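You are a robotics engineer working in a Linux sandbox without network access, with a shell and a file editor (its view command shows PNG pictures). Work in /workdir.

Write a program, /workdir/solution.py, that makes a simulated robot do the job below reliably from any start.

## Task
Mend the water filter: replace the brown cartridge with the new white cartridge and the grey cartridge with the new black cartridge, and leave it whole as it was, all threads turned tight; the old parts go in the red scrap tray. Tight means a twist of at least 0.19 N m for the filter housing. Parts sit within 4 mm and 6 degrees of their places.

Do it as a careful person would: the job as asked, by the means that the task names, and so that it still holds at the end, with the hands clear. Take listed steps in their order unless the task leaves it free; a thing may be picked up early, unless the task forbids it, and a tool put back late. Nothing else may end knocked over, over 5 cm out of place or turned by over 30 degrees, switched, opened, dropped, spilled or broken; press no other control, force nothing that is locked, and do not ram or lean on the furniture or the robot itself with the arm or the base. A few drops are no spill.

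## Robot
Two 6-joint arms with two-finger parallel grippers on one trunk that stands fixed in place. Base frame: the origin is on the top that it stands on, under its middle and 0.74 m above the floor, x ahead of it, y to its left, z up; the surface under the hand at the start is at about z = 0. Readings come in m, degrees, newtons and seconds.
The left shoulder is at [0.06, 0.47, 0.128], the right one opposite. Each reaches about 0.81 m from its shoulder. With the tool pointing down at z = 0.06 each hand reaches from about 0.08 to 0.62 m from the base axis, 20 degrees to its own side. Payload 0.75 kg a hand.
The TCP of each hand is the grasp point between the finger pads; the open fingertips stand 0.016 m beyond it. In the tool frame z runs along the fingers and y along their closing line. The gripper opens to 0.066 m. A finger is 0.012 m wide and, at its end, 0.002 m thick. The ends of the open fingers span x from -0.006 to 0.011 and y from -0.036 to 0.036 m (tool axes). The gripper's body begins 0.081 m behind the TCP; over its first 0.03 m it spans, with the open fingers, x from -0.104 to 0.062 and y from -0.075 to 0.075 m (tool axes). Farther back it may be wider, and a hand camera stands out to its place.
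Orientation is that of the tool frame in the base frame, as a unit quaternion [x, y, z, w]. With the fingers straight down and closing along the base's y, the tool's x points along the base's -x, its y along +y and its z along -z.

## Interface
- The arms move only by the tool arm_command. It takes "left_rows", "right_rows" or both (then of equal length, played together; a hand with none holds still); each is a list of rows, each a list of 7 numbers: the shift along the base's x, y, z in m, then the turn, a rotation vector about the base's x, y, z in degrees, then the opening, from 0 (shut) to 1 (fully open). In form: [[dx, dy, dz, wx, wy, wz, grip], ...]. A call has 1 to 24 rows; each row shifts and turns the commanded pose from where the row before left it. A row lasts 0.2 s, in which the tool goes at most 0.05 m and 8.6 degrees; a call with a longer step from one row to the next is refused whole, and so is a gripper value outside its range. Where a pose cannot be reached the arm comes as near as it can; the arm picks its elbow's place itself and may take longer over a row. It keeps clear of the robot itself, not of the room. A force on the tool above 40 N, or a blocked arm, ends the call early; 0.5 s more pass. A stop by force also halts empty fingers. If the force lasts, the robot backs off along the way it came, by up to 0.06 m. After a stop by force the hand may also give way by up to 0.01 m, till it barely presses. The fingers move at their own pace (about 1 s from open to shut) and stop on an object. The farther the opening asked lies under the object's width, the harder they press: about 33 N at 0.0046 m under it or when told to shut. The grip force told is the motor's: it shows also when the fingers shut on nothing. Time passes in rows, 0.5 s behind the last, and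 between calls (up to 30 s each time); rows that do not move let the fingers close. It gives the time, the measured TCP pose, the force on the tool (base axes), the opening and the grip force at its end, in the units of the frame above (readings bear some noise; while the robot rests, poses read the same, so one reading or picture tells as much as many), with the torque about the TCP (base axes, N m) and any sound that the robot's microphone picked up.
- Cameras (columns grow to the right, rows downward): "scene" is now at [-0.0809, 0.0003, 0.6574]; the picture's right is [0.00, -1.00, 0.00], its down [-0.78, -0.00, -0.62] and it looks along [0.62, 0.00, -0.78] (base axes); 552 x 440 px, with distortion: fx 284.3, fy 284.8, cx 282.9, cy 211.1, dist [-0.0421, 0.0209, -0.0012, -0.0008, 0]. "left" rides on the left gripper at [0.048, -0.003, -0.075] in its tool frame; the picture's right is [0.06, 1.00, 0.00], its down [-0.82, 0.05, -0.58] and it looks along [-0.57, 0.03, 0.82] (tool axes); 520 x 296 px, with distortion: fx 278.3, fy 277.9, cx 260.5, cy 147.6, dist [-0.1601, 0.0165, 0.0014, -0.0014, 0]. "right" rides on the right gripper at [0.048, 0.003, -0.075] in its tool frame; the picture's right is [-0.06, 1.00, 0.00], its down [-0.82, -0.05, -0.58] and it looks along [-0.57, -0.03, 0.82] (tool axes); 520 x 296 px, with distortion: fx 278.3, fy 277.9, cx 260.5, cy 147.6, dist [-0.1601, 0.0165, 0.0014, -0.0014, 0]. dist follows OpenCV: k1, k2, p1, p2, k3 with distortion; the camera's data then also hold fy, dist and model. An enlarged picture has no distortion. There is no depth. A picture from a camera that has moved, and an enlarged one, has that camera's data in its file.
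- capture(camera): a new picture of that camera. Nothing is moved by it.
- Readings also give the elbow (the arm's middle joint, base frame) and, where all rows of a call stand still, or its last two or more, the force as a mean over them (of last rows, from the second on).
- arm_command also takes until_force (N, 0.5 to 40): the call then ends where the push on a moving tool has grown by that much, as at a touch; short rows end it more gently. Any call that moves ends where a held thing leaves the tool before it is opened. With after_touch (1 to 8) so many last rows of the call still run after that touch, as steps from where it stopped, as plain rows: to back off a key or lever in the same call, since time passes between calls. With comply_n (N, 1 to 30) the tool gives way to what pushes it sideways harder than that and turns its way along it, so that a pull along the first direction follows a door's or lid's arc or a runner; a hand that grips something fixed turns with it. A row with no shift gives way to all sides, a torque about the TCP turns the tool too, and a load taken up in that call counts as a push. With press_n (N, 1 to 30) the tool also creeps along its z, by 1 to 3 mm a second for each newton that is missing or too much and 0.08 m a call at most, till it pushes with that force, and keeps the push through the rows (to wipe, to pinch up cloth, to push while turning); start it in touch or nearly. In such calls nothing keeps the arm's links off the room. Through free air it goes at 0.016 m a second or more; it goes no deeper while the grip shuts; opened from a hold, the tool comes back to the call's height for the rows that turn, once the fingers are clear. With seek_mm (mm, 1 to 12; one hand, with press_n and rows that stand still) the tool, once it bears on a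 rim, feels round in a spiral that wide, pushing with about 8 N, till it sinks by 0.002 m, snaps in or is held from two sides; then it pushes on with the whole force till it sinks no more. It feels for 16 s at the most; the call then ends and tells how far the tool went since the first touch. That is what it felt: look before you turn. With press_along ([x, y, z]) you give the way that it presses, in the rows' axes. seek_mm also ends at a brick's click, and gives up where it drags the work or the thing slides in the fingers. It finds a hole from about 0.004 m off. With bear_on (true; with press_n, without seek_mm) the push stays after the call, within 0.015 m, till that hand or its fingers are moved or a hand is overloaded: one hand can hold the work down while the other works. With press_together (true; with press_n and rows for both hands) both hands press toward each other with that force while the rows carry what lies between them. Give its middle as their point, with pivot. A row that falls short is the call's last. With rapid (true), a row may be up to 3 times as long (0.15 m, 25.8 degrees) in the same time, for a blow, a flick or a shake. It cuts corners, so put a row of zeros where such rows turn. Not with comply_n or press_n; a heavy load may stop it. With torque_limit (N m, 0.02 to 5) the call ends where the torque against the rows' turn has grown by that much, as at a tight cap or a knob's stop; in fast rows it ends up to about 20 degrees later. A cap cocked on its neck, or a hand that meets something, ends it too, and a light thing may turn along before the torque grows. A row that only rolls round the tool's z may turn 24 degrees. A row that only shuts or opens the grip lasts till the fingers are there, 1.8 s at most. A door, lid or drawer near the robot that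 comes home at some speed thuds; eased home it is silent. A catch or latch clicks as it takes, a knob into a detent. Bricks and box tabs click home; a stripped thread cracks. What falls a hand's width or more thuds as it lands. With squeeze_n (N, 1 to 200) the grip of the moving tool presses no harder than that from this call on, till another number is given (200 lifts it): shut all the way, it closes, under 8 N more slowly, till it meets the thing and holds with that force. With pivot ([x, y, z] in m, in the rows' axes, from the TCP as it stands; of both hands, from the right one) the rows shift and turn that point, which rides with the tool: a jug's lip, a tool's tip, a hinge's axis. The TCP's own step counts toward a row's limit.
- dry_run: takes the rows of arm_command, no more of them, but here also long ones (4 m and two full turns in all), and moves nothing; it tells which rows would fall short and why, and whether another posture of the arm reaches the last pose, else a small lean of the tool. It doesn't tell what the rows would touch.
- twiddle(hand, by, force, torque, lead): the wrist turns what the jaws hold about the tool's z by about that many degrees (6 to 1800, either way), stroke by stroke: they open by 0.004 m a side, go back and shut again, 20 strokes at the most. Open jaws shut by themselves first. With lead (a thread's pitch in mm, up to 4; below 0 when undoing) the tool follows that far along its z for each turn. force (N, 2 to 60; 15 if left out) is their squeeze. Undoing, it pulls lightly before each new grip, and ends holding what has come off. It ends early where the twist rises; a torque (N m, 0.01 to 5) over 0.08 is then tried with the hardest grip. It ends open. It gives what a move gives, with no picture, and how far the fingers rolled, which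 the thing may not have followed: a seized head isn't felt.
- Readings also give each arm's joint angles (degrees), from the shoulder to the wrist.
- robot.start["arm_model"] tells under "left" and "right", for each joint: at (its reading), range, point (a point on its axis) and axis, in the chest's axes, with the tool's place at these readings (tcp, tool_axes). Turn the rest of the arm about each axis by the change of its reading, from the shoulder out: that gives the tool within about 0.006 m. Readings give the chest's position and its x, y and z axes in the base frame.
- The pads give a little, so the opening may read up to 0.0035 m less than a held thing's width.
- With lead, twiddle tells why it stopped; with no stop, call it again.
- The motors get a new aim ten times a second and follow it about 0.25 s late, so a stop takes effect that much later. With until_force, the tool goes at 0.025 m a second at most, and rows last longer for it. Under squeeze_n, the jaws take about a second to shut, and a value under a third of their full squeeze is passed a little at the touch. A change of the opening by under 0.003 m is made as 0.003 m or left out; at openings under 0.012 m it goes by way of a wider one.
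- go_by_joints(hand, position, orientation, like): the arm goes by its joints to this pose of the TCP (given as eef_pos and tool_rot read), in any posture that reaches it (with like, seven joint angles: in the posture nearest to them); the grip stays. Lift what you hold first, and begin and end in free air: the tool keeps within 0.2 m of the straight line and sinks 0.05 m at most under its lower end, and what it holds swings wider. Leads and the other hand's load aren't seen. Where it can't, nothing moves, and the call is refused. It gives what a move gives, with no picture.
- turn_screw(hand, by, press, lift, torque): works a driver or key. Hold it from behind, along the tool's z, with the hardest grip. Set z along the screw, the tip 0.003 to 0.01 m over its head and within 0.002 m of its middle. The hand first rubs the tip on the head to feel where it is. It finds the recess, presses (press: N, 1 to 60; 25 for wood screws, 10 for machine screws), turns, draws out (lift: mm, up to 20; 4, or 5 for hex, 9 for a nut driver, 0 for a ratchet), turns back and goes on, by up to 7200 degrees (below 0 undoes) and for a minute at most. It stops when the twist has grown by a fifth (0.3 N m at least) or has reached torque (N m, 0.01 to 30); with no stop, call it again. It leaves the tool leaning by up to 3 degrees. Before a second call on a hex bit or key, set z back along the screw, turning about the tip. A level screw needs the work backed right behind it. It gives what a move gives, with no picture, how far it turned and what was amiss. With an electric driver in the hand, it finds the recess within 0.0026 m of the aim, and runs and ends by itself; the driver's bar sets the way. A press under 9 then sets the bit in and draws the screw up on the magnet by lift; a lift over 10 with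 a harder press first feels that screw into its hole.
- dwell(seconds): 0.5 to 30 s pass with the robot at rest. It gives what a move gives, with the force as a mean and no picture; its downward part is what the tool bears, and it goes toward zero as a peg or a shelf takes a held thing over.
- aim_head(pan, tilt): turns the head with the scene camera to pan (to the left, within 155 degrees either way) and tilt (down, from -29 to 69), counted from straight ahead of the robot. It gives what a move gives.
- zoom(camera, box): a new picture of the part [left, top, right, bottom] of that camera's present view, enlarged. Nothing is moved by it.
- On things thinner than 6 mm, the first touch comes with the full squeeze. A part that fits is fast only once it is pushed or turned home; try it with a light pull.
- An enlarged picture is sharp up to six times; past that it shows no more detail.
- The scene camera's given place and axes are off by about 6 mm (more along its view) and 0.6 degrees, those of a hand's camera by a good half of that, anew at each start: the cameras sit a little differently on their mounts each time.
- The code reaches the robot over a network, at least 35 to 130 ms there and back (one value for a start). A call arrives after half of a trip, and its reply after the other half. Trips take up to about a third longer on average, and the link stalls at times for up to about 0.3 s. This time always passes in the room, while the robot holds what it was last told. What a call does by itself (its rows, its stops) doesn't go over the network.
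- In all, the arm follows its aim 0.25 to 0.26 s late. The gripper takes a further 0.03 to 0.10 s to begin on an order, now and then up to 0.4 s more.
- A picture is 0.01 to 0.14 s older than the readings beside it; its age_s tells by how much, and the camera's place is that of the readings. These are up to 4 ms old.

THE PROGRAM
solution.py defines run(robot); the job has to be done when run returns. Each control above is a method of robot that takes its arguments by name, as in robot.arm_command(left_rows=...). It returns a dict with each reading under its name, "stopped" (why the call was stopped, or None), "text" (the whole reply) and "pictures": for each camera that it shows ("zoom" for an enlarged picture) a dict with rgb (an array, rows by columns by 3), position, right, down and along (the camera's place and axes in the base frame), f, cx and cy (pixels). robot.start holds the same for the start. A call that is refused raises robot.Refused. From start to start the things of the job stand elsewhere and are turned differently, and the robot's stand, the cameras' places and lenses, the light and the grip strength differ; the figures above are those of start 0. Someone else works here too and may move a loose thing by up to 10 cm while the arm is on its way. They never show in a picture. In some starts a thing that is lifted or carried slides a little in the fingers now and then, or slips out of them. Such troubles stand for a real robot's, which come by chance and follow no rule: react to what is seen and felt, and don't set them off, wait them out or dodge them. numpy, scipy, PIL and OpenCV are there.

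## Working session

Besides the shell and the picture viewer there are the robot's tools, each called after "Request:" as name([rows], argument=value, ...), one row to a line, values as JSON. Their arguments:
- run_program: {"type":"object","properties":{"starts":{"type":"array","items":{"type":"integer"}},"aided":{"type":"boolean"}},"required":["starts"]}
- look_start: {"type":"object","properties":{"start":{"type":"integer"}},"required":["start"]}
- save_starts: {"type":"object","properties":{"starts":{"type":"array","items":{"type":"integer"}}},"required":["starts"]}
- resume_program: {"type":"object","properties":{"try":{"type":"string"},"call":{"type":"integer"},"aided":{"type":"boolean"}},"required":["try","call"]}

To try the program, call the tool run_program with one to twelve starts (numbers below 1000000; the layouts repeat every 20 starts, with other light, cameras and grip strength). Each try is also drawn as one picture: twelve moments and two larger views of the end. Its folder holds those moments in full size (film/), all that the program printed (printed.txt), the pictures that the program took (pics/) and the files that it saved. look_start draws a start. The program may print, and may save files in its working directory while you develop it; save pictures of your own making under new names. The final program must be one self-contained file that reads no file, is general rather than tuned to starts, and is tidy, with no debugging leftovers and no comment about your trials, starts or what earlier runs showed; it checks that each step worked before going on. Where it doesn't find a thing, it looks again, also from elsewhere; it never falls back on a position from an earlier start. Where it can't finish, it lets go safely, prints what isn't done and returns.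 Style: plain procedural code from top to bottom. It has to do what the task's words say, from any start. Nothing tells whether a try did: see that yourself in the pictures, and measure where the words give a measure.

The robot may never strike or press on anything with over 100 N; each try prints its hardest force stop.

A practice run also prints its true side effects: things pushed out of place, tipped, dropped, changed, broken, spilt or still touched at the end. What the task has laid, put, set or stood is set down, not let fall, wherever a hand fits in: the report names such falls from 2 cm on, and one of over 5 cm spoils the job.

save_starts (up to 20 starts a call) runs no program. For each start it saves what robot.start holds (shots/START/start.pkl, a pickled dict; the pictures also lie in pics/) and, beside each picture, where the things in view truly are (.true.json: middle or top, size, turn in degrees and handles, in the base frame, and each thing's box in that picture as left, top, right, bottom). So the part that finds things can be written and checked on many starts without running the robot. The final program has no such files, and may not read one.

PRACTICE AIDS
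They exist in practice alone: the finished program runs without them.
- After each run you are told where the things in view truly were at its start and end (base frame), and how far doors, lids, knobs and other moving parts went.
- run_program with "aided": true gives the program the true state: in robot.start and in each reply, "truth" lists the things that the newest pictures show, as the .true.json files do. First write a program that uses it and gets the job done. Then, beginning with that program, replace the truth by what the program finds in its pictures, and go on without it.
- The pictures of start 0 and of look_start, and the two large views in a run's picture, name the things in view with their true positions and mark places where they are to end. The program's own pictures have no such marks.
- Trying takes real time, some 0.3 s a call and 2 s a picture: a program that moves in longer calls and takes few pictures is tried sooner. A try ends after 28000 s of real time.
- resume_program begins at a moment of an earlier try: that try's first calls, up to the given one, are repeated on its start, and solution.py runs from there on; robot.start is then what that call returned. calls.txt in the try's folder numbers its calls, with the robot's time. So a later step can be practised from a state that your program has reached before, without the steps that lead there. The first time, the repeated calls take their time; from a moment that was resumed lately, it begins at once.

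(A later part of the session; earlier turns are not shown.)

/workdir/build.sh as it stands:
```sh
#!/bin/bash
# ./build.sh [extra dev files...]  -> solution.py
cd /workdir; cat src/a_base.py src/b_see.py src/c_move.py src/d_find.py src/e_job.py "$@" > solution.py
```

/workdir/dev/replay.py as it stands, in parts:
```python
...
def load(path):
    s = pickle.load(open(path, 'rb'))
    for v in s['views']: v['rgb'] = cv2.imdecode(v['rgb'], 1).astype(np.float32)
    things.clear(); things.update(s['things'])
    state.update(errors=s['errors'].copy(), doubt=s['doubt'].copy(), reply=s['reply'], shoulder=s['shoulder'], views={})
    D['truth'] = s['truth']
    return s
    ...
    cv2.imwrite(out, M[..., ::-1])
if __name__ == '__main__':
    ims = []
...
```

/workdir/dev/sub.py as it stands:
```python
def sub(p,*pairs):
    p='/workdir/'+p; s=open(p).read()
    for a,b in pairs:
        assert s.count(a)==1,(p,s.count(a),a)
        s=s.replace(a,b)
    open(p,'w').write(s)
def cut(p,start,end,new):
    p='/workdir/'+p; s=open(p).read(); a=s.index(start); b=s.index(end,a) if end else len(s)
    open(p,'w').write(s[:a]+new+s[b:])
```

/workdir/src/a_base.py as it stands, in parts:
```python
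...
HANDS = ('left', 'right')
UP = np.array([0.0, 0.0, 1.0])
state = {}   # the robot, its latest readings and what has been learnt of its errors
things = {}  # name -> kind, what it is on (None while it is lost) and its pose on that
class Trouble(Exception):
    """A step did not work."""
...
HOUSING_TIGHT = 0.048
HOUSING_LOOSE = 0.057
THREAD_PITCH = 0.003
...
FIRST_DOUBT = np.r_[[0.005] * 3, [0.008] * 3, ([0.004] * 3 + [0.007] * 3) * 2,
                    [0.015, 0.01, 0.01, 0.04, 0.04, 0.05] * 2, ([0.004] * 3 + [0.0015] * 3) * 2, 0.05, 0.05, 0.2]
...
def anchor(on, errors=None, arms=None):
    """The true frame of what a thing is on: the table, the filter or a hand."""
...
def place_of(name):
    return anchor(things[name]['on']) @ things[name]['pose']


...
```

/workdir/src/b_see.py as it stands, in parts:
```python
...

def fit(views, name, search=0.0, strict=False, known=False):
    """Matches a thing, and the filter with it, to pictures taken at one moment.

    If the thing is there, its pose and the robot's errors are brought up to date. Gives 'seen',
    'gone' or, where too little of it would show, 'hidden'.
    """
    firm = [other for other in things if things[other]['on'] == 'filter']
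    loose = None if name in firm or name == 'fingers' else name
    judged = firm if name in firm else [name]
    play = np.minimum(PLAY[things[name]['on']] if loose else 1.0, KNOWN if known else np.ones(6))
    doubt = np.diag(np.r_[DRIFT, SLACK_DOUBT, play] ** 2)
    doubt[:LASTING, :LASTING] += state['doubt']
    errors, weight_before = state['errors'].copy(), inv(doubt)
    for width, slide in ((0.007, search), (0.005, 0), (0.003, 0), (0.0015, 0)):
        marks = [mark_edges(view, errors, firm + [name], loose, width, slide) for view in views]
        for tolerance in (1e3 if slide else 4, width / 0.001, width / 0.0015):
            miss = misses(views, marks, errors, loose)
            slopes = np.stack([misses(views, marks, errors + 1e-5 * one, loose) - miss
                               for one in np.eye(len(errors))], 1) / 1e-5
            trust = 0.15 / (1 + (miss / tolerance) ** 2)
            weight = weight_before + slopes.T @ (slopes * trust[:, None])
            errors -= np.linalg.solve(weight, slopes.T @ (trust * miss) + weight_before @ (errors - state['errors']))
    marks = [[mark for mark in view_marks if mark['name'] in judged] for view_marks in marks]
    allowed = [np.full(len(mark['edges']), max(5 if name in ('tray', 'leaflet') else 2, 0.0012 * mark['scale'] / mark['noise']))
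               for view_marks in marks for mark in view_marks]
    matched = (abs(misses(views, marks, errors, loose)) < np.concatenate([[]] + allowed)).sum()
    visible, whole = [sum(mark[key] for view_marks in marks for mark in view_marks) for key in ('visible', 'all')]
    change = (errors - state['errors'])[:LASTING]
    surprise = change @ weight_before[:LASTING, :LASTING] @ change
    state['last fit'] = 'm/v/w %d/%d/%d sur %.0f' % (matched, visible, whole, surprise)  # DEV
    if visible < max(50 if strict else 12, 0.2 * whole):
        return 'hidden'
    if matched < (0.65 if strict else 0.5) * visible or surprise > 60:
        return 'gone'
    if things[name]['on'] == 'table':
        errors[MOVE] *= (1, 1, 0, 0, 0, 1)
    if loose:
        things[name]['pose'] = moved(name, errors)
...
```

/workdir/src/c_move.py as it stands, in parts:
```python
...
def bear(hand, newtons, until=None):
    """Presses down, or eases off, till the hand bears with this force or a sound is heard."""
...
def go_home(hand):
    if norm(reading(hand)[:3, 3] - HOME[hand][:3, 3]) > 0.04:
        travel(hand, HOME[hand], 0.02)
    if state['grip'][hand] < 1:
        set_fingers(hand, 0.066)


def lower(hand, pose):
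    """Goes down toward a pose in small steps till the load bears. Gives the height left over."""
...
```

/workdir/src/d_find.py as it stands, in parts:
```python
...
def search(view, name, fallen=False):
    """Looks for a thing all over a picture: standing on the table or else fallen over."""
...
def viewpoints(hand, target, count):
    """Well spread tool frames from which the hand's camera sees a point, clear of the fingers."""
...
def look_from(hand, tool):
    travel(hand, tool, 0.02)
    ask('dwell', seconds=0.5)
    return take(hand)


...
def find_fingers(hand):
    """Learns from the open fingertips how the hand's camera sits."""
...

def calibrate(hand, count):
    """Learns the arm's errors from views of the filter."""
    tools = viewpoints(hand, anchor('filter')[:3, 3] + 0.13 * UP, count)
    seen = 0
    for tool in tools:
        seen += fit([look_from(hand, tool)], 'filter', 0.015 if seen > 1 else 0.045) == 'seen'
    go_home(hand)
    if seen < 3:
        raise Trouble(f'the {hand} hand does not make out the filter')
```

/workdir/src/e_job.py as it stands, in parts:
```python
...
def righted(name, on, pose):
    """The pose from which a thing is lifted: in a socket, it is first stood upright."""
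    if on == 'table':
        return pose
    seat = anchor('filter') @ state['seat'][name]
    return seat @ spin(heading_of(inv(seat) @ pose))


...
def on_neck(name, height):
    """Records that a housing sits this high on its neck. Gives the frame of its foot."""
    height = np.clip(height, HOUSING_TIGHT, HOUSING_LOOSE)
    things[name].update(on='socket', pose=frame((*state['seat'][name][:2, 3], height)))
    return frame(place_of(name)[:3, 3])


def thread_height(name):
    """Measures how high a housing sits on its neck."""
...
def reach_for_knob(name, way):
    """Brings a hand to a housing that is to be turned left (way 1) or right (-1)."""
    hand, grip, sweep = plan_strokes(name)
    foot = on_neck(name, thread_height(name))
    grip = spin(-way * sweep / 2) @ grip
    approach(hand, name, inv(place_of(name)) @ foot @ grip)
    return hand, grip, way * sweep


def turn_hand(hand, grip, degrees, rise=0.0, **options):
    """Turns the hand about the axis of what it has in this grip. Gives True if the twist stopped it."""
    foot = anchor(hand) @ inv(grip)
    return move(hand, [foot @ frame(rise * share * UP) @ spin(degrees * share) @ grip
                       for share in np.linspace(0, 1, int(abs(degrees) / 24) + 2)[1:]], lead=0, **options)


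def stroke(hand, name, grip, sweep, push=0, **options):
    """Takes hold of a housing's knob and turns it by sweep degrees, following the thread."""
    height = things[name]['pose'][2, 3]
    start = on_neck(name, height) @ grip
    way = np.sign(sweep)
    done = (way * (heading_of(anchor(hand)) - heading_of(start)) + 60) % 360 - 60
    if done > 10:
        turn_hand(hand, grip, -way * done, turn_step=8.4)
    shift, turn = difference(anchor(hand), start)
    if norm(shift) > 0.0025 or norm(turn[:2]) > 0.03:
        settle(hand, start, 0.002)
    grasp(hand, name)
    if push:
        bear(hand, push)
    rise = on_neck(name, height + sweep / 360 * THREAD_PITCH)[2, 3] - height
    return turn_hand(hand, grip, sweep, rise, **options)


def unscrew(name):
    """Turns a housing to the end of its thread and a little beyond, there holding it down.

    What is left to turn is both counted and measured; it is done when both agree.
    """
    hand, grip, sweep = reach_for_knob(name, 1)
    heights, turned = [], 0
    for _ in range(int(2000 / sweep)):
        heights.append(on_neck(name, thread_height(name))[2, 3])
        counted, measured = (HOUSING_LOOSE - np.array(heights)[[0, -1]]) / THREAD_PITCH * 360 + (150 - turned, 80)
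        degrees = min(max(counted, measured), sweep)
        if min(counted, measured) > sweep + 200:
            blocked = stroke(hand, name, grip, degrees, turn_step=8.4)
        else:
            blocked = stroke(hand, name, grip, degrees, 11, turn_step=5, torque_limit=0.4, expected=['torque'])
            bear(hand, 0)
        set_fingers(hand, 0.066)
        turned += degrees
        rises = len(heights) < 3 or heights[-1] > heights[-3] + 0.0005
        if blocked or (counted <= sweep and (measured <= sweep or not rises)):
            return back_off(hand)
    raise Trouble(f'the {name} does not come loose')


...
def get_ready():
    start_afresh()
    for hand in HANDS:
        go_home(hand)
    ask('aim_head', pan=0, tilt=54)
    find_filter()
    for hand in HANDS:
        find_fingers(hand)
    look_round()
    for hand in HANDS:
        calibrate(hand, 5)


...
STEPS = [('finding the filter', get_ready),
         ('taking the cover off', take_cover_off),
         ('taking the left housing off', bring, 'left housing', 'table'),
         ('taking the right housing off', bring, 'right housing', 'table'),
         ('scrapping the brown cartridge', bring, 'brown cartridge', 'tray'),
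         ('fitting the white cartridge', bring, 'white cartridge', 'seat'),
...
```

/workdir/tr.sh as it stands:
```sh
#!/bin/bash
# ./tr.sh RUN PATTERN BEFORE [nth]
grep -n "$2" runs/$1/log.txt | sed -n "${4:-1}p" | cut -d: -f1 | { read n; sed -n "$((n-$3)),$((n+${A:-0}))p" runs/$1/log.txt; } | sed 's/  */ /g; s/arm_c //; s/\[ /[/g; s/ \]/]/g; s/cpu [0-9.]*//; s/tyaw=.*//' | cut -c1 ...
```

```bash
cd /workdir && cp -r src snap/src031 && grep -n -E "< thread_height|> unscrew|TROUBLE" runs/031_start38/log.txt | sed 's/  */ /g; s/cpu [0-9.]*//; s/tyaw=.*//' | cut -c1-130 | sed -n 9,20p; A=0 W=175 ./tr.sh 031_start38 "thread_height TROUBLE" 62 | grep -v "grasp\|thread_h"
```

```text
377: < thread_height  0.05303907733599736 c=[0.3827 0.0057 0.12 ] tilt=0.1 ERR=[ 2.7 -4.3 1. ] ttilt=0 
396: < thread_height  0.05384499175419761 c=[0.3826 0.0058 0.1208] tilt=0.1 ERR=[ 2.6 -4.2 0.8] ttilt=0 
410: < thread_height  0.05497561486825252 c=[0.3822 0.0058 0.122 ] tilt=0.3 ERR=[ 2.2 -4.2 1. ] ttilt=0 
426: < thread_height  0.05570473403093355 c=[0.3818 0.0058 0.1227] tilt=0.5 ERR=[ 1.8 -4.2 0.7] ttilt=0 
442: < thread_height  0.05656644241207015 c=[0.3817 0.0058 0.1236] tilt=0.5 ERR=[ 1.7 -4.2 1.6] ttilt=0 
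455: < thread_height  0.05739612575752266 c=[0.3815 0.0057 0.1244] tilt=0.5 ERR=[ 1.5 -4.3 1.4] ttilt=0 
467: < thread_height  0.058181800051125235 c=[0.3813 0.0057 0.1252] tilt=0.6 ERR=[ 1.3 -4.3 1.2] ttilt=0 
487: ! thread_height TROUBLE the left housing is not upright on its neck
488: ! unscrew TROUBLE the left housing is not upright on its neck
489:! bring TROUBLE the left housing is not upright on its neck
559: > unscrew right housing (call 289)
564: < thread_height  0.048300593367877655 c=[ 0.3818 -0.1341 0.1153] tilt=0.1 ERR=[ 1.8 -4.1 0.3] ttilt=0 
 FIT062 left housing socket ['sceneZ'] -> seen m/v/w 134/134/190 sur 0 c=[0.3818 0.0058 0.1227] tilt=0.5 ERR=[1.8 -4.2 0.7] ttilt=0 
 > stroke left left housing 11 (call 219)
 #220 l t=322.0 n=12 d [1.7 0.8 4.2] [-1.3 -0.6 -91.8] p [0.3815 0.023 0.2107] F [-10.9, 11.6, -4.7] T [-0.09, -0.18, 0.11] o 0.0661 
 #221 l t=322.8 n=1 d [3.9 -2.4 -14.9] [1. 1.1 -0.4] p [0.3846 0.0206 0.1966] F [-12.3, 11.0, -5.8] T [-0.13, -0.18, 0.12] o 0.0661 
 #222 l t=323.6 n=1 d [-1.5 -0.3 -4.2] [0.5 0.3 -0.] p [0.385 0.0204 0.1959] F [1.4, -0.9, 4.9] T [0.14, 0.2, -0.1] o 0.0661 
 #223 l t=324.5 n=1 d [-1.3 0.1 -2.9] [0.5 0.3 -0.] p [0.3847 0.0207 0.1924] F [-3.2, 3.5, 0.1] T [-0.09, -0.03, 0.01] o 0.0661 
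 #224 l t=326.2 n=1 d [0. 0. 0.] [0. 0. 0.] p [0.3844 0.0207 0.1921] F [7.4, -5.2, 12.5] T [0.4, 0.28, -0.17] o 0.038 
 #225 l t=327.0 n=1 d [0.1 0.1 3.9] [0. -0. -0.] p [0.3844 0.0206 0.1921] F [-7.4, 9.1, -4.2] T [-0.47, -0.17, 0.13] o 0.038 
 #226 l t=332.1 n=20 d [-1.8 -1. -3.4] [3.9 -2.6 91.6] p [0.3825 0.0205 0.189] F [-6.7, 15.2, -2.2] T [-0.97, 0.21, -0.08] o 0.038 {'torque_limit': 0.4} 
 < stroke  False c=[0.3835 0.0057 0.1235] tilt=0.0 ERR=[3.5 -4.3 1.5] ttilt=0 
 #227 l t=333.0 n=1 d [0.1 0. -3.9] [0. -0. 0.] p [0.3825 0.0205 0.189] F [1.5, 0.7, 5.4] T [-0.38, 0.61, 0.04] o 0.038 
 #228 l t=334.6 n=1 d [0. 0. 0.] [0. 0. 0.] p [0.3828 0.0207 0.1891] F [-1.9, 3.8, -2.0] T [-0.25, -0.02, -0.09] o 0.0658 
 FIT063 left housing socket ['sceneZ'] -> seen m/v/w 140/140/192 sur 0 c=[0.3817 0.0058 0.1236] tilt=0.5 ERR=[1.7 -4.2 1.6] ttilt=0 
 > stroke left left housing 11 (call 229)
 #230 l t=338.2 n=12 d [1.9 1.1 4.2] [-3.9 2.7 -92.4] p [0.3833 0.0211 0.1914] F [-11.4, 10.9, -5.3] T [-0.1, -0.19, 0.12] o 0.0658 
 #231 l t=339.0 n=1 d [1.6 0.7 6.4] [-0.9 -0.3 0.8] p [0.3847 0.0208 0.1936] F [-3.5, 3.0, -0.9] T [0.19, 0.03, -0.07] o 0.0658 
 #232 l t=340.2 n=1 d [0. 0. 0.] [0. 0. 0.] p [0.3845 0.0203 0.1937] F [3.5, -3.1, 6.0] T [0.17, 0.21, -0.19] o 0.038 
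 #233 l t=341.1 n=1 d [0.1 0. -3.9] [0. 0. 0.] p [0.3845 0.0204 0.1936] F [7.9, -7.1, 12.2] T [0.5, 0.43, -0.18] o 0.038 
 #234 l t=345.7 n=20 d [-1.9 -1.1 -3.7] [3.4 -1.2 91.6] p [0.3826 0.0207 0.1906] F [-7.1, 12.9, -0.4] T [-0.15, 0.2, -0.15] o 0.038 {'torque_limit': 0.4} 
 < stroke  False c=[0.3835 0.0057 0.124] tilt=0.0 ERR=[3.5 -4.3 1.] ttilt=0 
 #235 l t=347.4 n=1 d [0. 0. 0.] [0. 0. 0.] p [0.3826 0.0207 0.1891] F [4.0, -8.7, 4.4] T [0.16, 0.19, 0.06] o 0.0658 
 FIT064 left housing socket ['sceneZ'] -> seen m/v/w 125/131/192 sur 0 c=[0.3815 0.0057 0.1244] tilt=0.5 ERR=[1.5 -4.3 1.4] ttilt=0 
 > stroke left left housing 11 (call 236)
 #237 l t=351.1 n=12 d [1.8 0.8 4.2] [-3.4 1.2 -91.] p [0.3841 0.0215 0.1948] F [-10.1, 10.1, -3.7] T [-0.05, -0.17, 0.09] o 0.0658 
 #238 l t=352.9 n=1 d [0. 0. 0.] [0. 0. 0.] p [0.3846 0.0214 0.1949] F [-3.4, 2.7, 2.2] T [0.23, -0.1, 0.0] o 0.038 
 #239 l t=353.7 n=1 d [0.1 0. -3.9] [0. 0. 0.] p [0.3848 0.0215 0.1947] F [5.7, -3.4, 15.7] T [0.45, 0.15, -0.15] o 0.038 
 #240 l t=358.3 n=20 d [-1.8 -1. -4.1] [3.4 -1.2 91.6] p [0.3817 0.0209 0.1914] F [-11.2, 16.5, 0.4] T [-0.5, -0.2, -0.15] o 0.038 {'torque_limit': 0.4} 
 < stroke  False c=[0.3835 0.0057 0.124] tilt=0.0 ERR=[3.5 -4.3 0.] ttilt=0 
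 #241 l t=360.8 n=1 d [0. 0. 0.] [0. 0. 0.] p [0.3817 0.0207 0.1905] F [4.1, -7.4, 4.1] T [0.17, 0.15, 0.07] o 0.0658 
 FIT065 left housing socket ['sceneZ'] -> seen m/v/w 134/135/192 sur 0 c=[0.3813 0.0057 0.1252] tilt=0.6 ERR=[1.3 -4.3 1.2] ttilt=0 
 > stroke left left housing 11 (call 242)
 #243 l t=364.4 n=12 d [1.8 0.9 4.2] [-3.4 1.2 -91.6] p [0.3852 0.0216 0.1908] F [-10.5, 10.8, -5.7] T [-0.09, -0.17, 0.11] o 0.0658 
 #244 l t=365.2 n=1 d [0.3 -3. -8.8] [1.1 0.8 -0.8] p [0.3864 0.0192 0.1825] F [-11.0, 13.0, -5.0] T [-0.17, -0.14, 0.14] o 0.0658 
 #245 l t=366.0 n=1 d [-3.3 1.9 13.5] [-0.7 -0.8 0.1] p [0.3846 0.0184 0.1828] F [9.7, -9.1, 4.3] T [0.1, 0.19, -0.08] o 0.0658 
 #246 l t=366.9 n=1 d [0.8 2.8 11.5] [-0.8 -0.9 0.4] p [0.3847 0.0194 0.1851] F [10.0, -10.6, 1.1] T [0.09, 0.18, -0.12] o 0.0658 
 #247 l t=367.8 n=1 d [-1.1 0.9 9.3] [-0.9 -0.7 0.1] p [0.3852 0.0205 0.1963] F [12.7, -13.5, 2.9] T [0.18, 0.09, -0.08] o 0.0658 
 #248 l t=368.6 n=1 d [-2.7 -0.9 -2.] [0.1 0.2 -0.4] p [0.3847 0.0216 0.1948] F [14.7, -14.7, 3.8] T [0.23, 0.12, -0.08] o 0.0658 
 #249 l t=370.0 n=1 d [0. 0. 0.] [0. 0. 0.] p [0.3847 0.0217 0.1952] F [5.1, -6.4, -1.0] T [-0.24, 0.3, -0.08] o 0.038 
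 #250 l t=370.8 n=1 d [0.1 0. -3.9] [0. 0. 0.] p [0.3847 0.0217 0.1951] F [13.8, -13.8, 6.0] T [0.53, 0.53, -0.18] o 0.038 
 #251 l t=371.7 n=1 d [0.1 0. -3.9] [0. 0. 0.] p [0.3846 0.0217 0.195] F [14.7, -12.5, 8.4] T [0.53, 0.6, -0.14] o 0.038 
 #252 l t=372.5 n=1 d [0.1 0. -3.9] [0. 0. 0.] p [0.3845 0.0218 0.1948] F [14.5, -13.0, 10.3] T [0.53, 0.64, -0.13] o 0.038 
 #253 l t=377.1 n=20 d [-1.6 -0.9 -4.1] [1.2 0.6 91.7] p [0.3778 0.0222 0.1966] F [-6.7, 12.8, -4.8] T [-0.23, -0.01, -0.11] o 0.038 {'torque_limit': 0.4} 
 < stroke  False c=[0.3835 0.0057 0.124] tilt=0.0 ERR=[6.5 -3.3 -6.] ttilt=2 
 #254 l t=377.9 n=1 d [0.1 0. -3.8] [0. -0. 0.] p [0.378 0.0218 0.1961] F [-2.1, 4.1, -0.2] T [-0.03, 0.02, -0.05] o 0.038 
 #255 l t=379.4 n=1 d [0. 0. 0.] [0. 0. 0.] p [0.3772 0.0214 0.2034] F [-3.8, 5.9, -0.3] T [-0.19, -0.16, -0.07] o 0.0658 
 FIT066 left housing socket ['sceneZ'] -> gone m/v/w 4/100/191 sur 0 c=[0.3835 0.0057 0.124] tilt=0.0 ERR=[3.5 135.7 9.] ttilt=0 
```

```bash
cd /workdir && A=0 W=150 ./tr.sh 031_start52 "pick TROUBLE" 75 | grep -v "grasp\|> thread_h\|FIT\|travel\|survey\|locate\|approach" | sed 's/ T \[[^]]*\]//' | tail -42; grep "FIT" runs/031_start37/log.txt | sed -n 1,19p | cut -c1-70 | grep -v "left'\|table"
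```

```text
 < stroke  False c=[0.3752 -0.0295 0.124] tilt=0.0 ERR=[-4.8 0.5 1.] ttilt=0 
 #330 r t=524.0 n=1 d [0. 0. 0.] [0. 0. 0.] p [0.3798 -0.0206 0.192] F [-0.3, -0.9, 2.8] o 0.0658 
 < thread_height  0.057565556066882906 c=[0.3734 -0.0293 0.1246] tilt=0.5 ERR=[-6.6 0.7 1.6] ttilt=0 
 > stroke right right housing 80.0 11 (call 331)
 #332 r t=528.1 n=15 d [-4. -0. 2.3] [6.5 2.5 -118.6] p [0.3745 -0.0207 0.1917] F [-11.5, -18.4, -7.8] o 0.0658 
 #333 r t=529.8 n=1 d [0. 0. 0.] [0. 0. 0.] p [0.3751 -0.021 0.1921] F [-7.4, -13.7, 0.0] o 0.0388 
 #334 r t=530.6 n=1 d [0. -0. -3.8] [-0. -0. 0.] p [0.3752 -0.021 0.1921] F [4.9, 11.4, 18.2] o 0.0388 
 #335 r t=534.4 n=16 d [3.1 -1.3 -1.1] [-4.4 -1.7 79.4] p [0.3773 -0.024 0.1916] F [-14.2, -18.5, -0.1] o 0.0388 {'torque_limit'
 < stroke  False c=[0.3752 -0.0295 0.124] tilt=0.0 ERR=[-4.8 0.5 1.] ttilt=0 
 #336 r t=535.6 n=1 d [0. 0. 0.] [0. 0. 0.] p [0.377 -0.0223 0.1887] F [-5.0, -5.9, -1.0] o 0.0658 
 #337 r t=537.4 n=6 d [0.9 -7.8 42.5] [-0.5 0.6 -0.5] p [0.3774 -0.0287 0.2293] F [-12.9, -17.0, -10.4] o 0.0658 
 #338 r t=538.2 n=1 d [-2.4 -3.8 17.5] [1.3 -0.7 0.] p [0.3772 -0.0302 0.2333] F [-3.2, -3.0, -5.3] o 0.0658 
 < unscrew  c=[0.3752 -0.0295 0.124] tilt=0.0 ERR=[-4.8 0.5 1.] ttilt=0 
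 > plan right housing table (call 338)
 < plan  [{'hand': 'right', 'picking': 1.67, 'placing': 2.55}, None] c=[0.3752 -0.0295 0.124] tilt=0.0 ERR=[-4.8 0.5 1.] ttilt=0 
 > go_home left (call 338)
 < go_home  
 > pick right right housing (call 338)
 #339 r t=540.1 n=1 d [0. 0. 0.] [0. 0. 0.] p [0.3771 -0.0303 0.2343] F [-2.8, -3.0, -4.8] o 0.0658 
 #340 r t=541.5 n=4 d [-17.2 -20.4 16.] [19.7 -6.9 -18.4] p [0.3637 -0.0502 0.2497] F [9.0, 11.5, 4.2] o 0.0658 
 #342 r t=543.2 n=3 d [8.5 17.4 -47.4] [-0.9 1.1 0.3] p [0.3686 -0.0368 0.2232] F [1.0, 1.8, 5.5] o 0.0658 
 #343 r t=544.0 n=1 d [3.4 1.1 -2.8] [-0. 0.1 -0.3] p [0.3693 -0.0349 0.2188] F [1.1, 0.9, 4.7] o 0.0658 
 #345 r t=545.7 n=3 d [6.1 13. -25.1] [-0.3 0.1 0.2] p [0.377 -0.0244 0.1879] F [-5.7, -8.5, -0.2] o 0.0658 
 #346 r t=546.5 n=1 d [-1. -0.3 18.9] [1.7 -1.1 0.1] p [0.3772 -0.0232 0.19] F [-2.8, -2.7, -5.3] o 0.0658 
 #347 r t=547.3 n=1 d [0.9 -1.1 3.5] [0.3 -0. -0.1] p [0.3767 -0.0229 0.1908] F [-0.4, 0.4, -4.7] o 0.0658 
 #348 r t=548.1 n=1 d [0.3 -0.6 2.7] [0.1 -0.3 0.1] p [0.3775 -0.0228 0.1925] F [2.7, 5.7, -1.5] o 0.0658 
 #349 r t=549.8 n=1 d [0. 0. 0.] [0. 0. 0.] p [0.3762 -0.0219 0.1928] F [3.1, 8.8, 0.5] o 0.0388 
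 #350 r t=550.6 n=1 d [0.2 -0.1 7.6] [-0. -0. -0.1] p [0.3761 -0.022 0.1929] F [-1.1, 0.8, -20.3] o 0.0388 
 #351 r t=551.6 n=2 d [1. -0.6 -1.] [-0.8 -0.4 9.6] p [0.3767 -0.0225 0.1922] F [-3.7, 1.2, -19.3] o 0.0388 
 #352 r t=552.4 n=1 d [0.1 -0. 3.8] [-0. 0. -0.] p [0.3768 -0.0225 0.1922] F [-3.1, -0.9, -22.5] o 0.0388 
 #353 r t=553.4 n=2 d [0.8 -0.4 -1.1] [-0.8 -0.4 9.7] p [0.3772 -0.0227 0.1914] F [-6.5, -1.1, -21.4] o 0.0388 
 #354 r t=554.2 n=1 d [0.1 -0. 3.8] [-0. 0. -0.] p [0.3772 -0.0226 0.1914] F [-7.7, -2.8, -25.2] o 0.0388 
 > release right right housing socket (call 354)
 #355 r t=555.0 n=1 d [0. -0.1 -3.8] [-0. -0. 0.] p [0.3773 -0.0226 0.1913] F [-2.5, 3.1, -14.2] o 0.0388 
 #356 r t=556.0 n=1 d [0. -0.1 -3.8] [-0. -0. 0.] p [0.3774 -0.0226 0.1912] F [1.4, 6.2, -3.9] o 0.0388 
 #357 r t=556.8 n=1 d [0. -0.1 -3.8] [-0. -0. 0.] p [0.3776 -0.0225 0.1912] F [6.5, 9.2, 2.0] o 0.0388 
 #358 r t=557.9 n=1 d [0. 0. 0.] [0. 0. 0.] p [0.3804 -0.0226 0.1952] F [8.2, 9.9, 1.0] o 0.0658 
 #359 r t=559.7 n=6 d [-2.5 -26. 52.9] [0.7 -0.6 -0.4] p [0.3783 -0.0473 0.2458] F [-1.2, 0.1, -7.2] o 0.0658 
 #360 r t=560.5 n=1 d [-0.2 2.5 -20.1] [-1.7 1.4 0.2] p [0.3784 -0.0475 0.2461] F [3.2, 3.6, 3.0] o 0.0658 
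 #361 r t=561.3 n=1 d [-1.3 -0.1 -7.7] [-0.6 0.4 0.1] p [0.3777 -0.0487 0.2386] F [6.5, 4.2, 5.7] o 0.0658 
 < release  c=[0.3746 -0.03 0.1237] tilt=0.9 ERR=[-5.4 -0. -0.3] ttilt=0 
 ! pick TROUBLE the right housing does not come up
  FIT001 filter filter ['sceneZ'] -> seen m/v/w 480/529/534 sur 3 c=[ 
  FIT002 fingers left ['leftZ'] -> seen m/v/w 143/148/240 sur 2  cpu 0
  FIT003 fingers right ['rightZ'] -> seen m/v/w 123/142/240 sur 5  cpu
  FIT013 filter filter ['right'] -> seen m/v/w 127/158/214 sur 16 c=[ 
  FIT014 filter filter ['right'] -> gone m/v/w 126/223/287 sur 113 c=[
  FIT015 filter filter ['right'] -> seen m/v/w 133/193/248 sur 46 c=[ 
  FIT016 filter filter ['right'] -> gone m/v/w 207/260/386 sur 115 c=[
  FIT017 filter filter ['right'] -> gone m/v/w 154/183/224 sur 78 c=[ 
  FIT018 filter filter ['sceneZ'] -> seen m/v/w 482/534/534 sur 3 c=[ 
  FIT019 fingers left ['leftZ'] -> seen m/v/w 136/151/240 sur 2  cpu 0
```

```bash
cd /workdir && cat > dev/errstat.py <<'E'
import pickle, glob, numpy as np, sys
exec(open('/workdir/src/a_base.py').read())
np.set_printoptions(precision=1, suppress=True, linewidth=220)
E=[];seen=set()
for run in sorted(glob.glob('runs/02[89]_*')+glob.glob('runs/031_*'))[::-1]:
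    s=run.split('start')[1]; ck=sorted(glob.glob(run+'/ck*.pkl'))
    if s in seen or len(ck)<8: continue
    seen.add(s); st,th=pickle.load(open(ck[-1],'rb')); E.append(st['errors'][:42])
    z=st['errors'][:42]/FIRST_DOUBT[:42]
    if s in('37','38','52'): print(s,'mount',z[:18],'\n   joints',z[18:30],'shifts',z[30:42])
E=np.array(E);print(len(E));print('mean',E.mean(0)*1000);print('std',E.std(0)*1000);print('prior',FIRST_DOUBT[:42]*1000)
E
python3 dev/errstat.py; grep "FIT" runs/031_start37/log.txt | sed -n 19,36p | cut -c1-70 | grep -v "left'\|table"; python3 dev/replay.py 031_start37 3 13 14 16 >/dev/null
```

```text
52 mount [-0.7  1.8  2.3  1.1 -0.1  0.1 -0.5  0.2 -0.6  0.8  0.   0.3  0.4 -0.7  0.7 -0.2  1.   0.4] 
   joints [-0.6 -0.3  0.6  0.5  0.2  0.  -1.2 -0.5 -0.1  0.9  1.1 -0.9] shifts [-0.4  0.1  0.5 -0.1  0.1 -0.5  0.2 -0.3  0.4 -0.4  0.7 -0.7]
37 mount [ 0.6  0.6  0.7 -1.4 -1.1 -0.2  0.   0.3 -0.8  0.6  0.  -0.6  0.5 -0.2  2.3 -0.3  0.2  0.1] 
   joints [ 0.7 -0.2  0.2 -0.6  0.3 -0.5 -1.6 -0.6 -0.9  2.2 -0.3 -1. ] shifts [ 0.1  0.8  0.7  0.1  1.2 -0.1 -0.2 -0.6 -0.   0.3  0.3 -1.1]
25
mean [-1.4 -1.6  0.  -3.1  0.4 -0.1  0.   0.6 -0.1  0.5  2.1  0.6  0.2  0.   0.6  0.3  4.3  0.1  3.5 -1.   0.9 -6.4  2.8 21.6 -2.6 -0.7 -1.8  7.6 -2.1  4.6 -0.3 -0.2  1.5  0.1  0.4 -0.3 -0.6 -0.9  1.3  0.1 -0.  -0.7]
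std [ 2.1  4.7  5.8  5.8  5.3  4.4  1.4  2.1  3.1  3.2  3.2  3.   2.1  1.8  4.   3.9  5.1  2.5 13.6  3.7  5.1 39.7 27.9 33.8 11.6  4.8  5.6 40.9 35.1 50.5  3.6  2.2  0.8  0.5  0.6  0.6  2.8  1.7  0.7  0.6  0.6  0.7]
prior [ 5.   5.   5.   8.   8.   8.   4.   4.   4.   7.   7.   7.   4.   4.   4.   7.   7.   7.  15.  10.  10.  40.  40.  50.  15.  10.  10.  40.  40.  50.   4.   4.   4.   1.5  1.5  1.5  4.   4.   4.   1.5  1.5  1.5]
  FIT019 fingers left ['leftZ'] -> seen m/v/w 136/151/240 sur 2  cpu 0
  FIT020 fingers right ['rightZ'] -> gone m/v/w 85/156/240 sur 0  cpu 
  FIT021 fingers right ['rightZ'] -> seen m/v/w 122/140/240 sur 2  cpu
  FIT031 filter filter ['right'] -> seen m/v/w 158/160/217 sur 22 c=[ 
  FIT032 filter filter ['right'] -> seen m/v/w 175/214/283 sur 8 c=[ 0
  FIT033 filter filter ['right'] -> seen m/v/w 148/183/240 sur 6 c=[ 0
  FIT034 filter filter ['right'] -> seen m/v/w 194/254/407 sur 12 c=[ 
  FIT035 filter filter ['right'] -> seen m/v/w 176/181/229 sur 1 c=[ 0
```

View /workdir/pics/z.png

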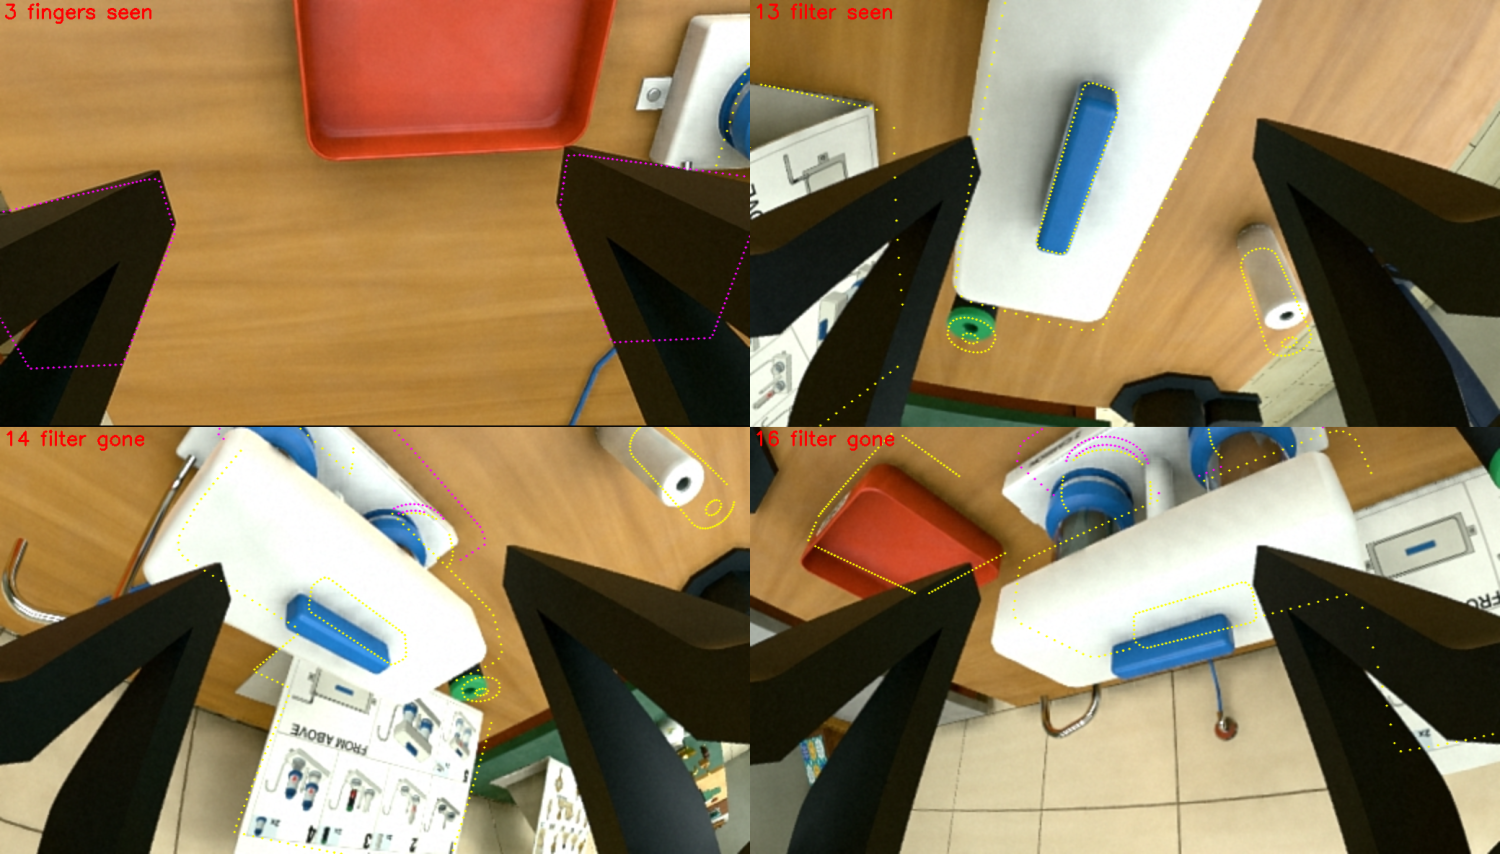

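```bash
cd /workdir && cat dev/replay.py | head -30 && cat > /tmp/t1.py <<'E'
exec(open('/workdir/dev/replay.py').read().split("if __name__")[0])
import glob, os, re
src=open('/workdir/src/b_see.py').read(); src=src[src.index('def fit('):]
old="((0.007, search), (0.005, 0), (0.003, 0), (0.0015, 0))"
V={'old':old,'w14':"((0.014, search), (0.012, 0), (0.009, 0), (0.007, 0), (0.005, 0), (0.003, 0), (0.0015, 0))",'rep':"((0.007, search), (0.007, 0), (0.007, 0), (0.005, 0), (0.003, 0), (0.0015, 0))"}
tot={k:[] for k in V}
for run in sorted(glob.glob('/workdir/runs/031_*')+glob.glob('/workdir/runs/029_start3[0-9]')):
    run=os.path.basename(run); log=open(f'/workdir/runs/{run}/log.txt').read()
    for hand in HANDS:
        n=int(re.search(r"FIT(\d+) filter filter \['%s'\]"%hand,log).group(1)); row=[]
        for k,v in V.items():
            exec(src.replace(old,v),globals())
            s=load(run,n); r=fit(s['views'],s['name'],*s['args'][0],**s['args'][1])
            m,vv,w=map(int,state['last fit'].split()[1].split('/')); tot[k].append(m/vv); row.append('%d/%d s%s'%(m,vv,state['last fit'].split()[-1]))
        if max(t[-1] for t in tot.values())-min(t[-1] for t in tot.values())>0.04: print(run,hand,row)
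print({k:np.mean(v).round(3) for k,v in tot.items()})
E
python3 /tmp/t1.py
```

```text
import sys, pickle, os, numpy as np, cv2, importlib.util
os.chdir('/workdir')
src = ''.join(open(f'src/{n}.py').read() for n in ('a_base', 'b_see', 'c_move', 'd_find', 'e_job')) + open('dev/tail.py').read()
exec(compile(src, 'sol', 'exec'), globals())
D['keep'] = False; D['log'] = sys.stdout
def load(path):
    s = pickle.load(open(path, 'rb'))
    for v in s['views']: v['rgb'] = cv2.imdecode(v['rgb'], 1).astype(np.float32)
    things.clear(); things.update(s['things'])
    state.update(errors=s['errors'].copy(), doubt=s['doubt'].copy(), reply=s['reply'], shoulder=s['shoulder'], views={})
    D['truth'] = s['truth']
    return s
def refit(path):
    s = load(path)
    r = fit(s['views'], s['name'], *s['args'][0], **s['args'][1])
    return s, r
def sheet(ims, out, cols=2, width=1500):
    w = max(i.shape[1] for i in ims); h = max(i.shape[0] for i in ims)
    rows = (len(ims) + cols - 1) // cols
    M = np.zeros((h * rows, w * cols, 3), np.uint8)
    for k, im in enumerate(ims): M[(k // cols) * h:(k // cols) * h + im.shape[0], (k % cols) * w:(k % cols) * w + im.shape[1]] = im
    if M.shape[1] > width: M = cv2.resize(M, None, fx=width / M.shape[1], fy=width / M.shape[1], interpolation=cv2.INTER_AREA)
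    cv2.imwrite(out, M[..., ::-1])
if __name__ == '__main__':
    ims = []
    run_dir = sys.argv[1]
    for k in sys.argv[2:]:
        s, r = refit(f'runs/{run_dir}/fit{int(k):03d}.pkl')
        for v in s['views']:
            im = overlay(v, [s['name']]); cv2.putText(im, f"{k} {s['name']} {r}", (5, 25), 0, 0.9, (255, 0, 0), 2); ims.append(im)Traceback (most recent call last):
  File "/tmp/t1.py", line 13, in <module>
    s=load(run,n); r=fit(s['views'],s['name'],*s['args'][0],**s['args'][1])
TypeError: load() takes 1 positional argument but 2 were given
```

```bash
cd /workdir && sed -i "s#s=load(run,n)#s=load(f'runs/{run}/fit{n:03d}.pkl')#" /tmp/t1.py && python3 /tmp/t1.py
```

```text
031_start41 right ['109/138 s30', '119/139 s31', '117/138 s31']
{'old': np.float64(0.814), 'w14': np.float64(0.816), 'rep': np.float64(0.816)}
```

```bash
cd /workdir && grep -h "FIT.* filter filter \['\(left\|right\)'\]" runs/031_*/log.txt runs/028_*/log.txt | awk '{print $6}' | sort | uniq -c; cat > /tmp/e2.py <<'E'
exec(open('/workdir/dev/sub.py').read())
c='src/c_move.py'; e='src/e_job.py'; d='src/d_find.py'
cut(d, "def calibrate(", None, '''def calibrate(hand):
    """Learns the arm's errors from views of the filter. Where they disagree, it doubts anew."""
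    for count in (5, 6, 7):
        seen = 0
        for tool in viewpoints(hand, anchor('filter')[:3, 3] + 0.13 * UP, count):
            seen += fit([look_from(hand, tool)], 'filter', 0.015 if seen > 1 else 0.045) == 'seen'
        go_home(hand)
        if seen >= 4:
            return
        state['doubt'] += np.diag((FIRST_DOUBT / 2) ** 2)
        find_fingers(hand)
    raise Trouble(f'the {hand} hand does not make out the filter')

''')
s=open('/workdir/'+e).read().replace('calibrate(hand, 5)','calibrate(hand)'); open('/workdir/'+e,'w').write(s)
sub(e, ('''def stroke(hand, name, grip, sweep, push=0, **options):
    """Takes hold of a housing's knob and turns it by sweep degrees, following the thread."""
''','''def stroke(hand, name, grip, sweep, hold_down, **options):
    """Takes hold of a housing's knob, turns it by sweep degrees and follows the thread.

    Near the thread's upper end it has to be held down. Gives True if the twist stopped it.
    """
'''),
('''    if push:
        bear(hand, push)
    rise = on_neck(name, height + sweep / 360 * THREAD_PITCH)[2, 3] - height
    return turn_hand(hand, grip, sweep, rise, **options)
''','''    held = inv(place_of(name)) @ anchor(hand)
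    rise = on_neck(name, height + sweep / 360 * THREAD_PITCH)[2, 3] - height
    if not hold_down:
        return turn_hand(hand, grip, sweep, rise, expected=['torque'], **options)
    bear(hand, 12)
    stopped = turn_hand(hand, grip, sweep, rise, expected=['torque'], press_n=10, press_along=[0, 0, -1], **options)
    resting = righted(name, 'socket', anchor(hand) @ inv(held)) @ held
    if anchor(hand)[2, 3] > resting[2, 3] + 0.003:
        lower(hand, resting)
    bear(hand, 0)
    return stopped
'''),
('''            blocked = stroke(hand, name, grip, degrees, turn_step=8.4)
        else:
            blocked = stroke(hand, name, grip, degrees, 11, turn_step=5, torque_limit=0.4, expected=['torque'])
            bear(hand, 0)
''','''            blocked = stroke(hand, name, grip, degrees, False, turn_step=8.4)
        else:
            blocked = stroke(hand, name, grip, degrees, True, turn_step=5, torque_limit=0.4)
'''),
('''        on_neck(name, thread_height(name))
        nearly_home = things[name]['pose'][2, 3] < HOUSING_TIGHT + 0.0008 - sweep / 360 * THREAD_PITCH
        stopped = stroke(hand, name, grip, sweep, turn_step=1.6 if nearly_home else 6.1,
                         torque_limit=0.3, expected=['torque'])
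''','''        height = on_neck(name, thread_height(name))[2, 3]
        nearly_home = height < HOUSING_TIGHT + 0.0008 - sweep / 360 * THREAD_PITCH
        stopped = stroke(hand, name, grip, sweep, height > HOUSING_LOOSE - 0.0007,
                         turn_step=1.6 if nearly_home else 6.1, torque_limit=0.3)
'''))
E
python3 /tmp/e2.py; cat > dev/exp_unscrew.py <<'E'

STEPS[4:] = [('screwing the left housing on', bring, 'left housing', 'seat'), ('t', tighten, 'left housing')]
E
./build.sh dev/tail.py dev/exp_unscrew.py
```

```text
      3 gone
    487 seen
```

Request:
run_program(starts=[38,52,58,37], aided=true)

```text
start 38: the program ran to its end; ended at 988 s after 702 calls; force stops 0; side effects: none; picture: runs/032_start38/film.png
truly, at the start (base frame, m): white cartridge middle [0.168, 0.107, 0.06], turned 0.0 degrees; black cartridge middle [0.222, -0.009, 0.06], turned 119.0 degrees; filter housing middle [0.38, 0.01, 0.115], turned -90.0 degrees; filter housing middle [0.38, -0.13, 0.115], turned -90.0 degrees; white filter cover middle [0.38, -0.06, 0.176], turned -90.0 degrees; brown cartridge middle [0.38, 0.01, 0.096], turned -90.0 degrees; grey cartridge middle [0.38, -0.13, 0.096], turned -90.0 degrees; red scrap tray top [0.32, -0.37, 0.004], turned -90.0 degrees; red scrap tray middle [0.32, -0.37, 0.02], turned -90.0 degrees
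truly, at the end (base frame, m): white cartridge middle [0.168, 0.107, 0.06], turned 0.0 degrees; black cartridge middle [0.222, -0.009, 0.06], turned 119.0 degrees; filter housing middle [0.38, 0.01, 0.115], turned -119.0 degrees; filter housing middle [0.16, -0.297, 0.067], turned 50.0 degrees; white filter cover middle [0.099, -0.179, 0.036], turned -149.0 degrees; brown cartridge middle [0.38, 0.01, 0.096], turned -93.0 degrees; grey cartridge middle [0.38, -0.13, 0.096], turned -90.0 degrees; red scrap tray top [0.32, -0.37, 0.004], turned -90.0 degrees; red scrap tray middle [0.32, -0.37, 0.02], turned -90.0 degrees
The filter is mended.
calls 702 clock 987.5 cpu 89

start 52: the program ran to its end; ended at 870 s after 598 calls; force stops 0; side effects: none; picture: runs/032_start52/film.png
truly, at the start (base frame, m): white cartridge middle [0.387, 0.315, 0.06], turned -67.0 degrees; black cartridge middle [0.203, 0.133, 0.06], turned 126.0 degrees; filter housing middle [0.38, 0.11, 0.115], turned -90.0 degrees; filter housing middle [0.38, -0.03, 0.115], turned -90.0 degrees; white filter cover middle [0.38, 0.04, 0.176], turned -90.0 degrees; brown cartridge middle [0.38, 0.11, 0.096], turned -90.0 degrees; grey cartridge middle [0.38, -0.03, 0.096], turned -90.0 degrees; red scrap tray top [0.32, -0.27, 0.004], turned -90.0 degrees; red scrap tray middle [0.32, -0.27, 0.02], turned -90.0 degrees; leaflet middle [0.596, 0.282, 0.133], turned -100.0 degrees
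truly, at the end (base frame, m): white cartridge middle [0.387, 0.315, 0.06], turned -67.0 degrees; black cartridge middle [0.203, 0.133, 0.06], turned 126.0 degrees; filter housing middle [0.38, 0.11, 0.115], turned 29.0 degrees; filter housing middle [0.106, -0.241, 0.067], turned -64.0 degrees; white filter cover middle [0.163, 0.268, 0.036], turned -150.0 degrees; brown cartridge middle [0.38, 0.11, 0.096], turned -90.0 degrees; grey cartridge middle [0.38, -0.03, 0.096], turned -90.0 degrees; red scrap tray top [0.32, -0.27, 0.004], turned -90.0 degrees; red scrap tray middle [0.32, -0.27, 0.02], turned -90.0 degrees
Trouble: the left housing is not where it was
The filter is mended.
calls 598 clock 869.7 cpu 96

start 58: the program ran to its end; ended at 896 s after 625 calls; force stops 0; side effects: none; picture: runs/032_start58/film.png
truly, at the start (base frame, m): white cartridge middle [0.168, 0.107, 0.06], turned 0.0 degrees; black cartridge middle [0.222, -0.009, 0.06], turned 119.0 degrees; filter housing middle [0.38, 0.01, 0.115], turned -90.0 degrees; filter housing middle [0.38, -0.13, 0.115], turned -90.0 degrees; white filter cover middle [0.38, -0.06, 0.176], turned -90.0 degrees; brown cartridge middle [0.38, 0.01, 0.096], turned -90.0 degrees; grey cartridge middle [0.38, -0.13, 0.096], turned -90.0 degrees; red scrap tray top [0.32, -0.37, 0.004], turned -90.0 degrees; red scrap tray middle [0.32, -0.37, 0.02], turned -90.0 degrees
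truly, at the end (base frame, m): white cartridge middle [0.168, 0.107, 0.06], turned 0.0 degrees; black cartridge middle [0.222, -0.009, 0.06], turned 119.0 degrees; filter housing middle [0.38, 0.01, 0.115], turned -53.0 degrees; filter housing middle [0.549, -0.324, 0.067], turned -74.0 degrees; white filter cover middle [0.521, -0.564, 0.036], turned -150.0 degrees; brown cartridge middle [0.38, 0.01, 0.096], turned -91.0 degrees; grey cartridge middle [0.381, -0.129, 0.096], turned -90.0 degrees; red scrap tray top [0.32, -0.37, 0.004], turned -90.0 degrees; red scrap tray middle [0.32, -0.37, 0.02], turned -90.0 degrees
The filter is mended.
calls 625 clock 896.1 cpu 98

start 37: the program ran to its end; ended at 926 s after 649 calls; force stops 0; side effects: none; picture: runs/032_start37/film.png
truly, at the start (base frame, m): white cartridge middle [0.128, 0.043, 0.06], turned 37.0 degrees; black cartridge middle [0.423, 0.144, 0.06], turned 30.0 degrees; filter housing middle [0.38, -0.04, 0.115], turned -90.0 degrees; filter housing middle [0.38, -0.18, 0.115], turned -90.0 degrees; white filter cover middle [0.38, -0.11, 0.176], turned -90.0 degrees; brown cartridge middle [0.38, -0.04, 0.096], turned -90.0 degrees; grey cartridge middle [0.38, -0.18, 0.096], turned -90.0 degrees; red scrap tray top [0.32, -0.42, 0.004], turned -90.0 degrees; red scrap tray middle [0.32, -0.42, 0.02], turned -90.0 degrees
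truly, at the end (base frame, m): white cartridge middle [0.128, 0.043, 0.06], turned 37.0 degrees; black cartridge middle [0.423, 0.144, 0.06], turned 30.0 degrees; filter housing middle [0.38, -0.04, 0.115], turned -118.0 degrees; filter housing middle [0.546, -0.394, 0.067], turned 17.0 degrees; white filter cover middle [0.099, -0.185, 0.036], turned -150.0 degrees; brown cartridge middle [0.38, -0.041, 0.096], turned -89.0 degrees; grey cartridge middle [0.379, -0.181, 0.096], turned -91.0 degrees; red scrap tray top [0.32, -0.42, 0.004], turned -90.0 degrees; red scrap tray middle [0.32, -0.42, 0.02], turned -90.0 degrees
The filter is mended.
calls 649 clock 926.2 cpu 104
```

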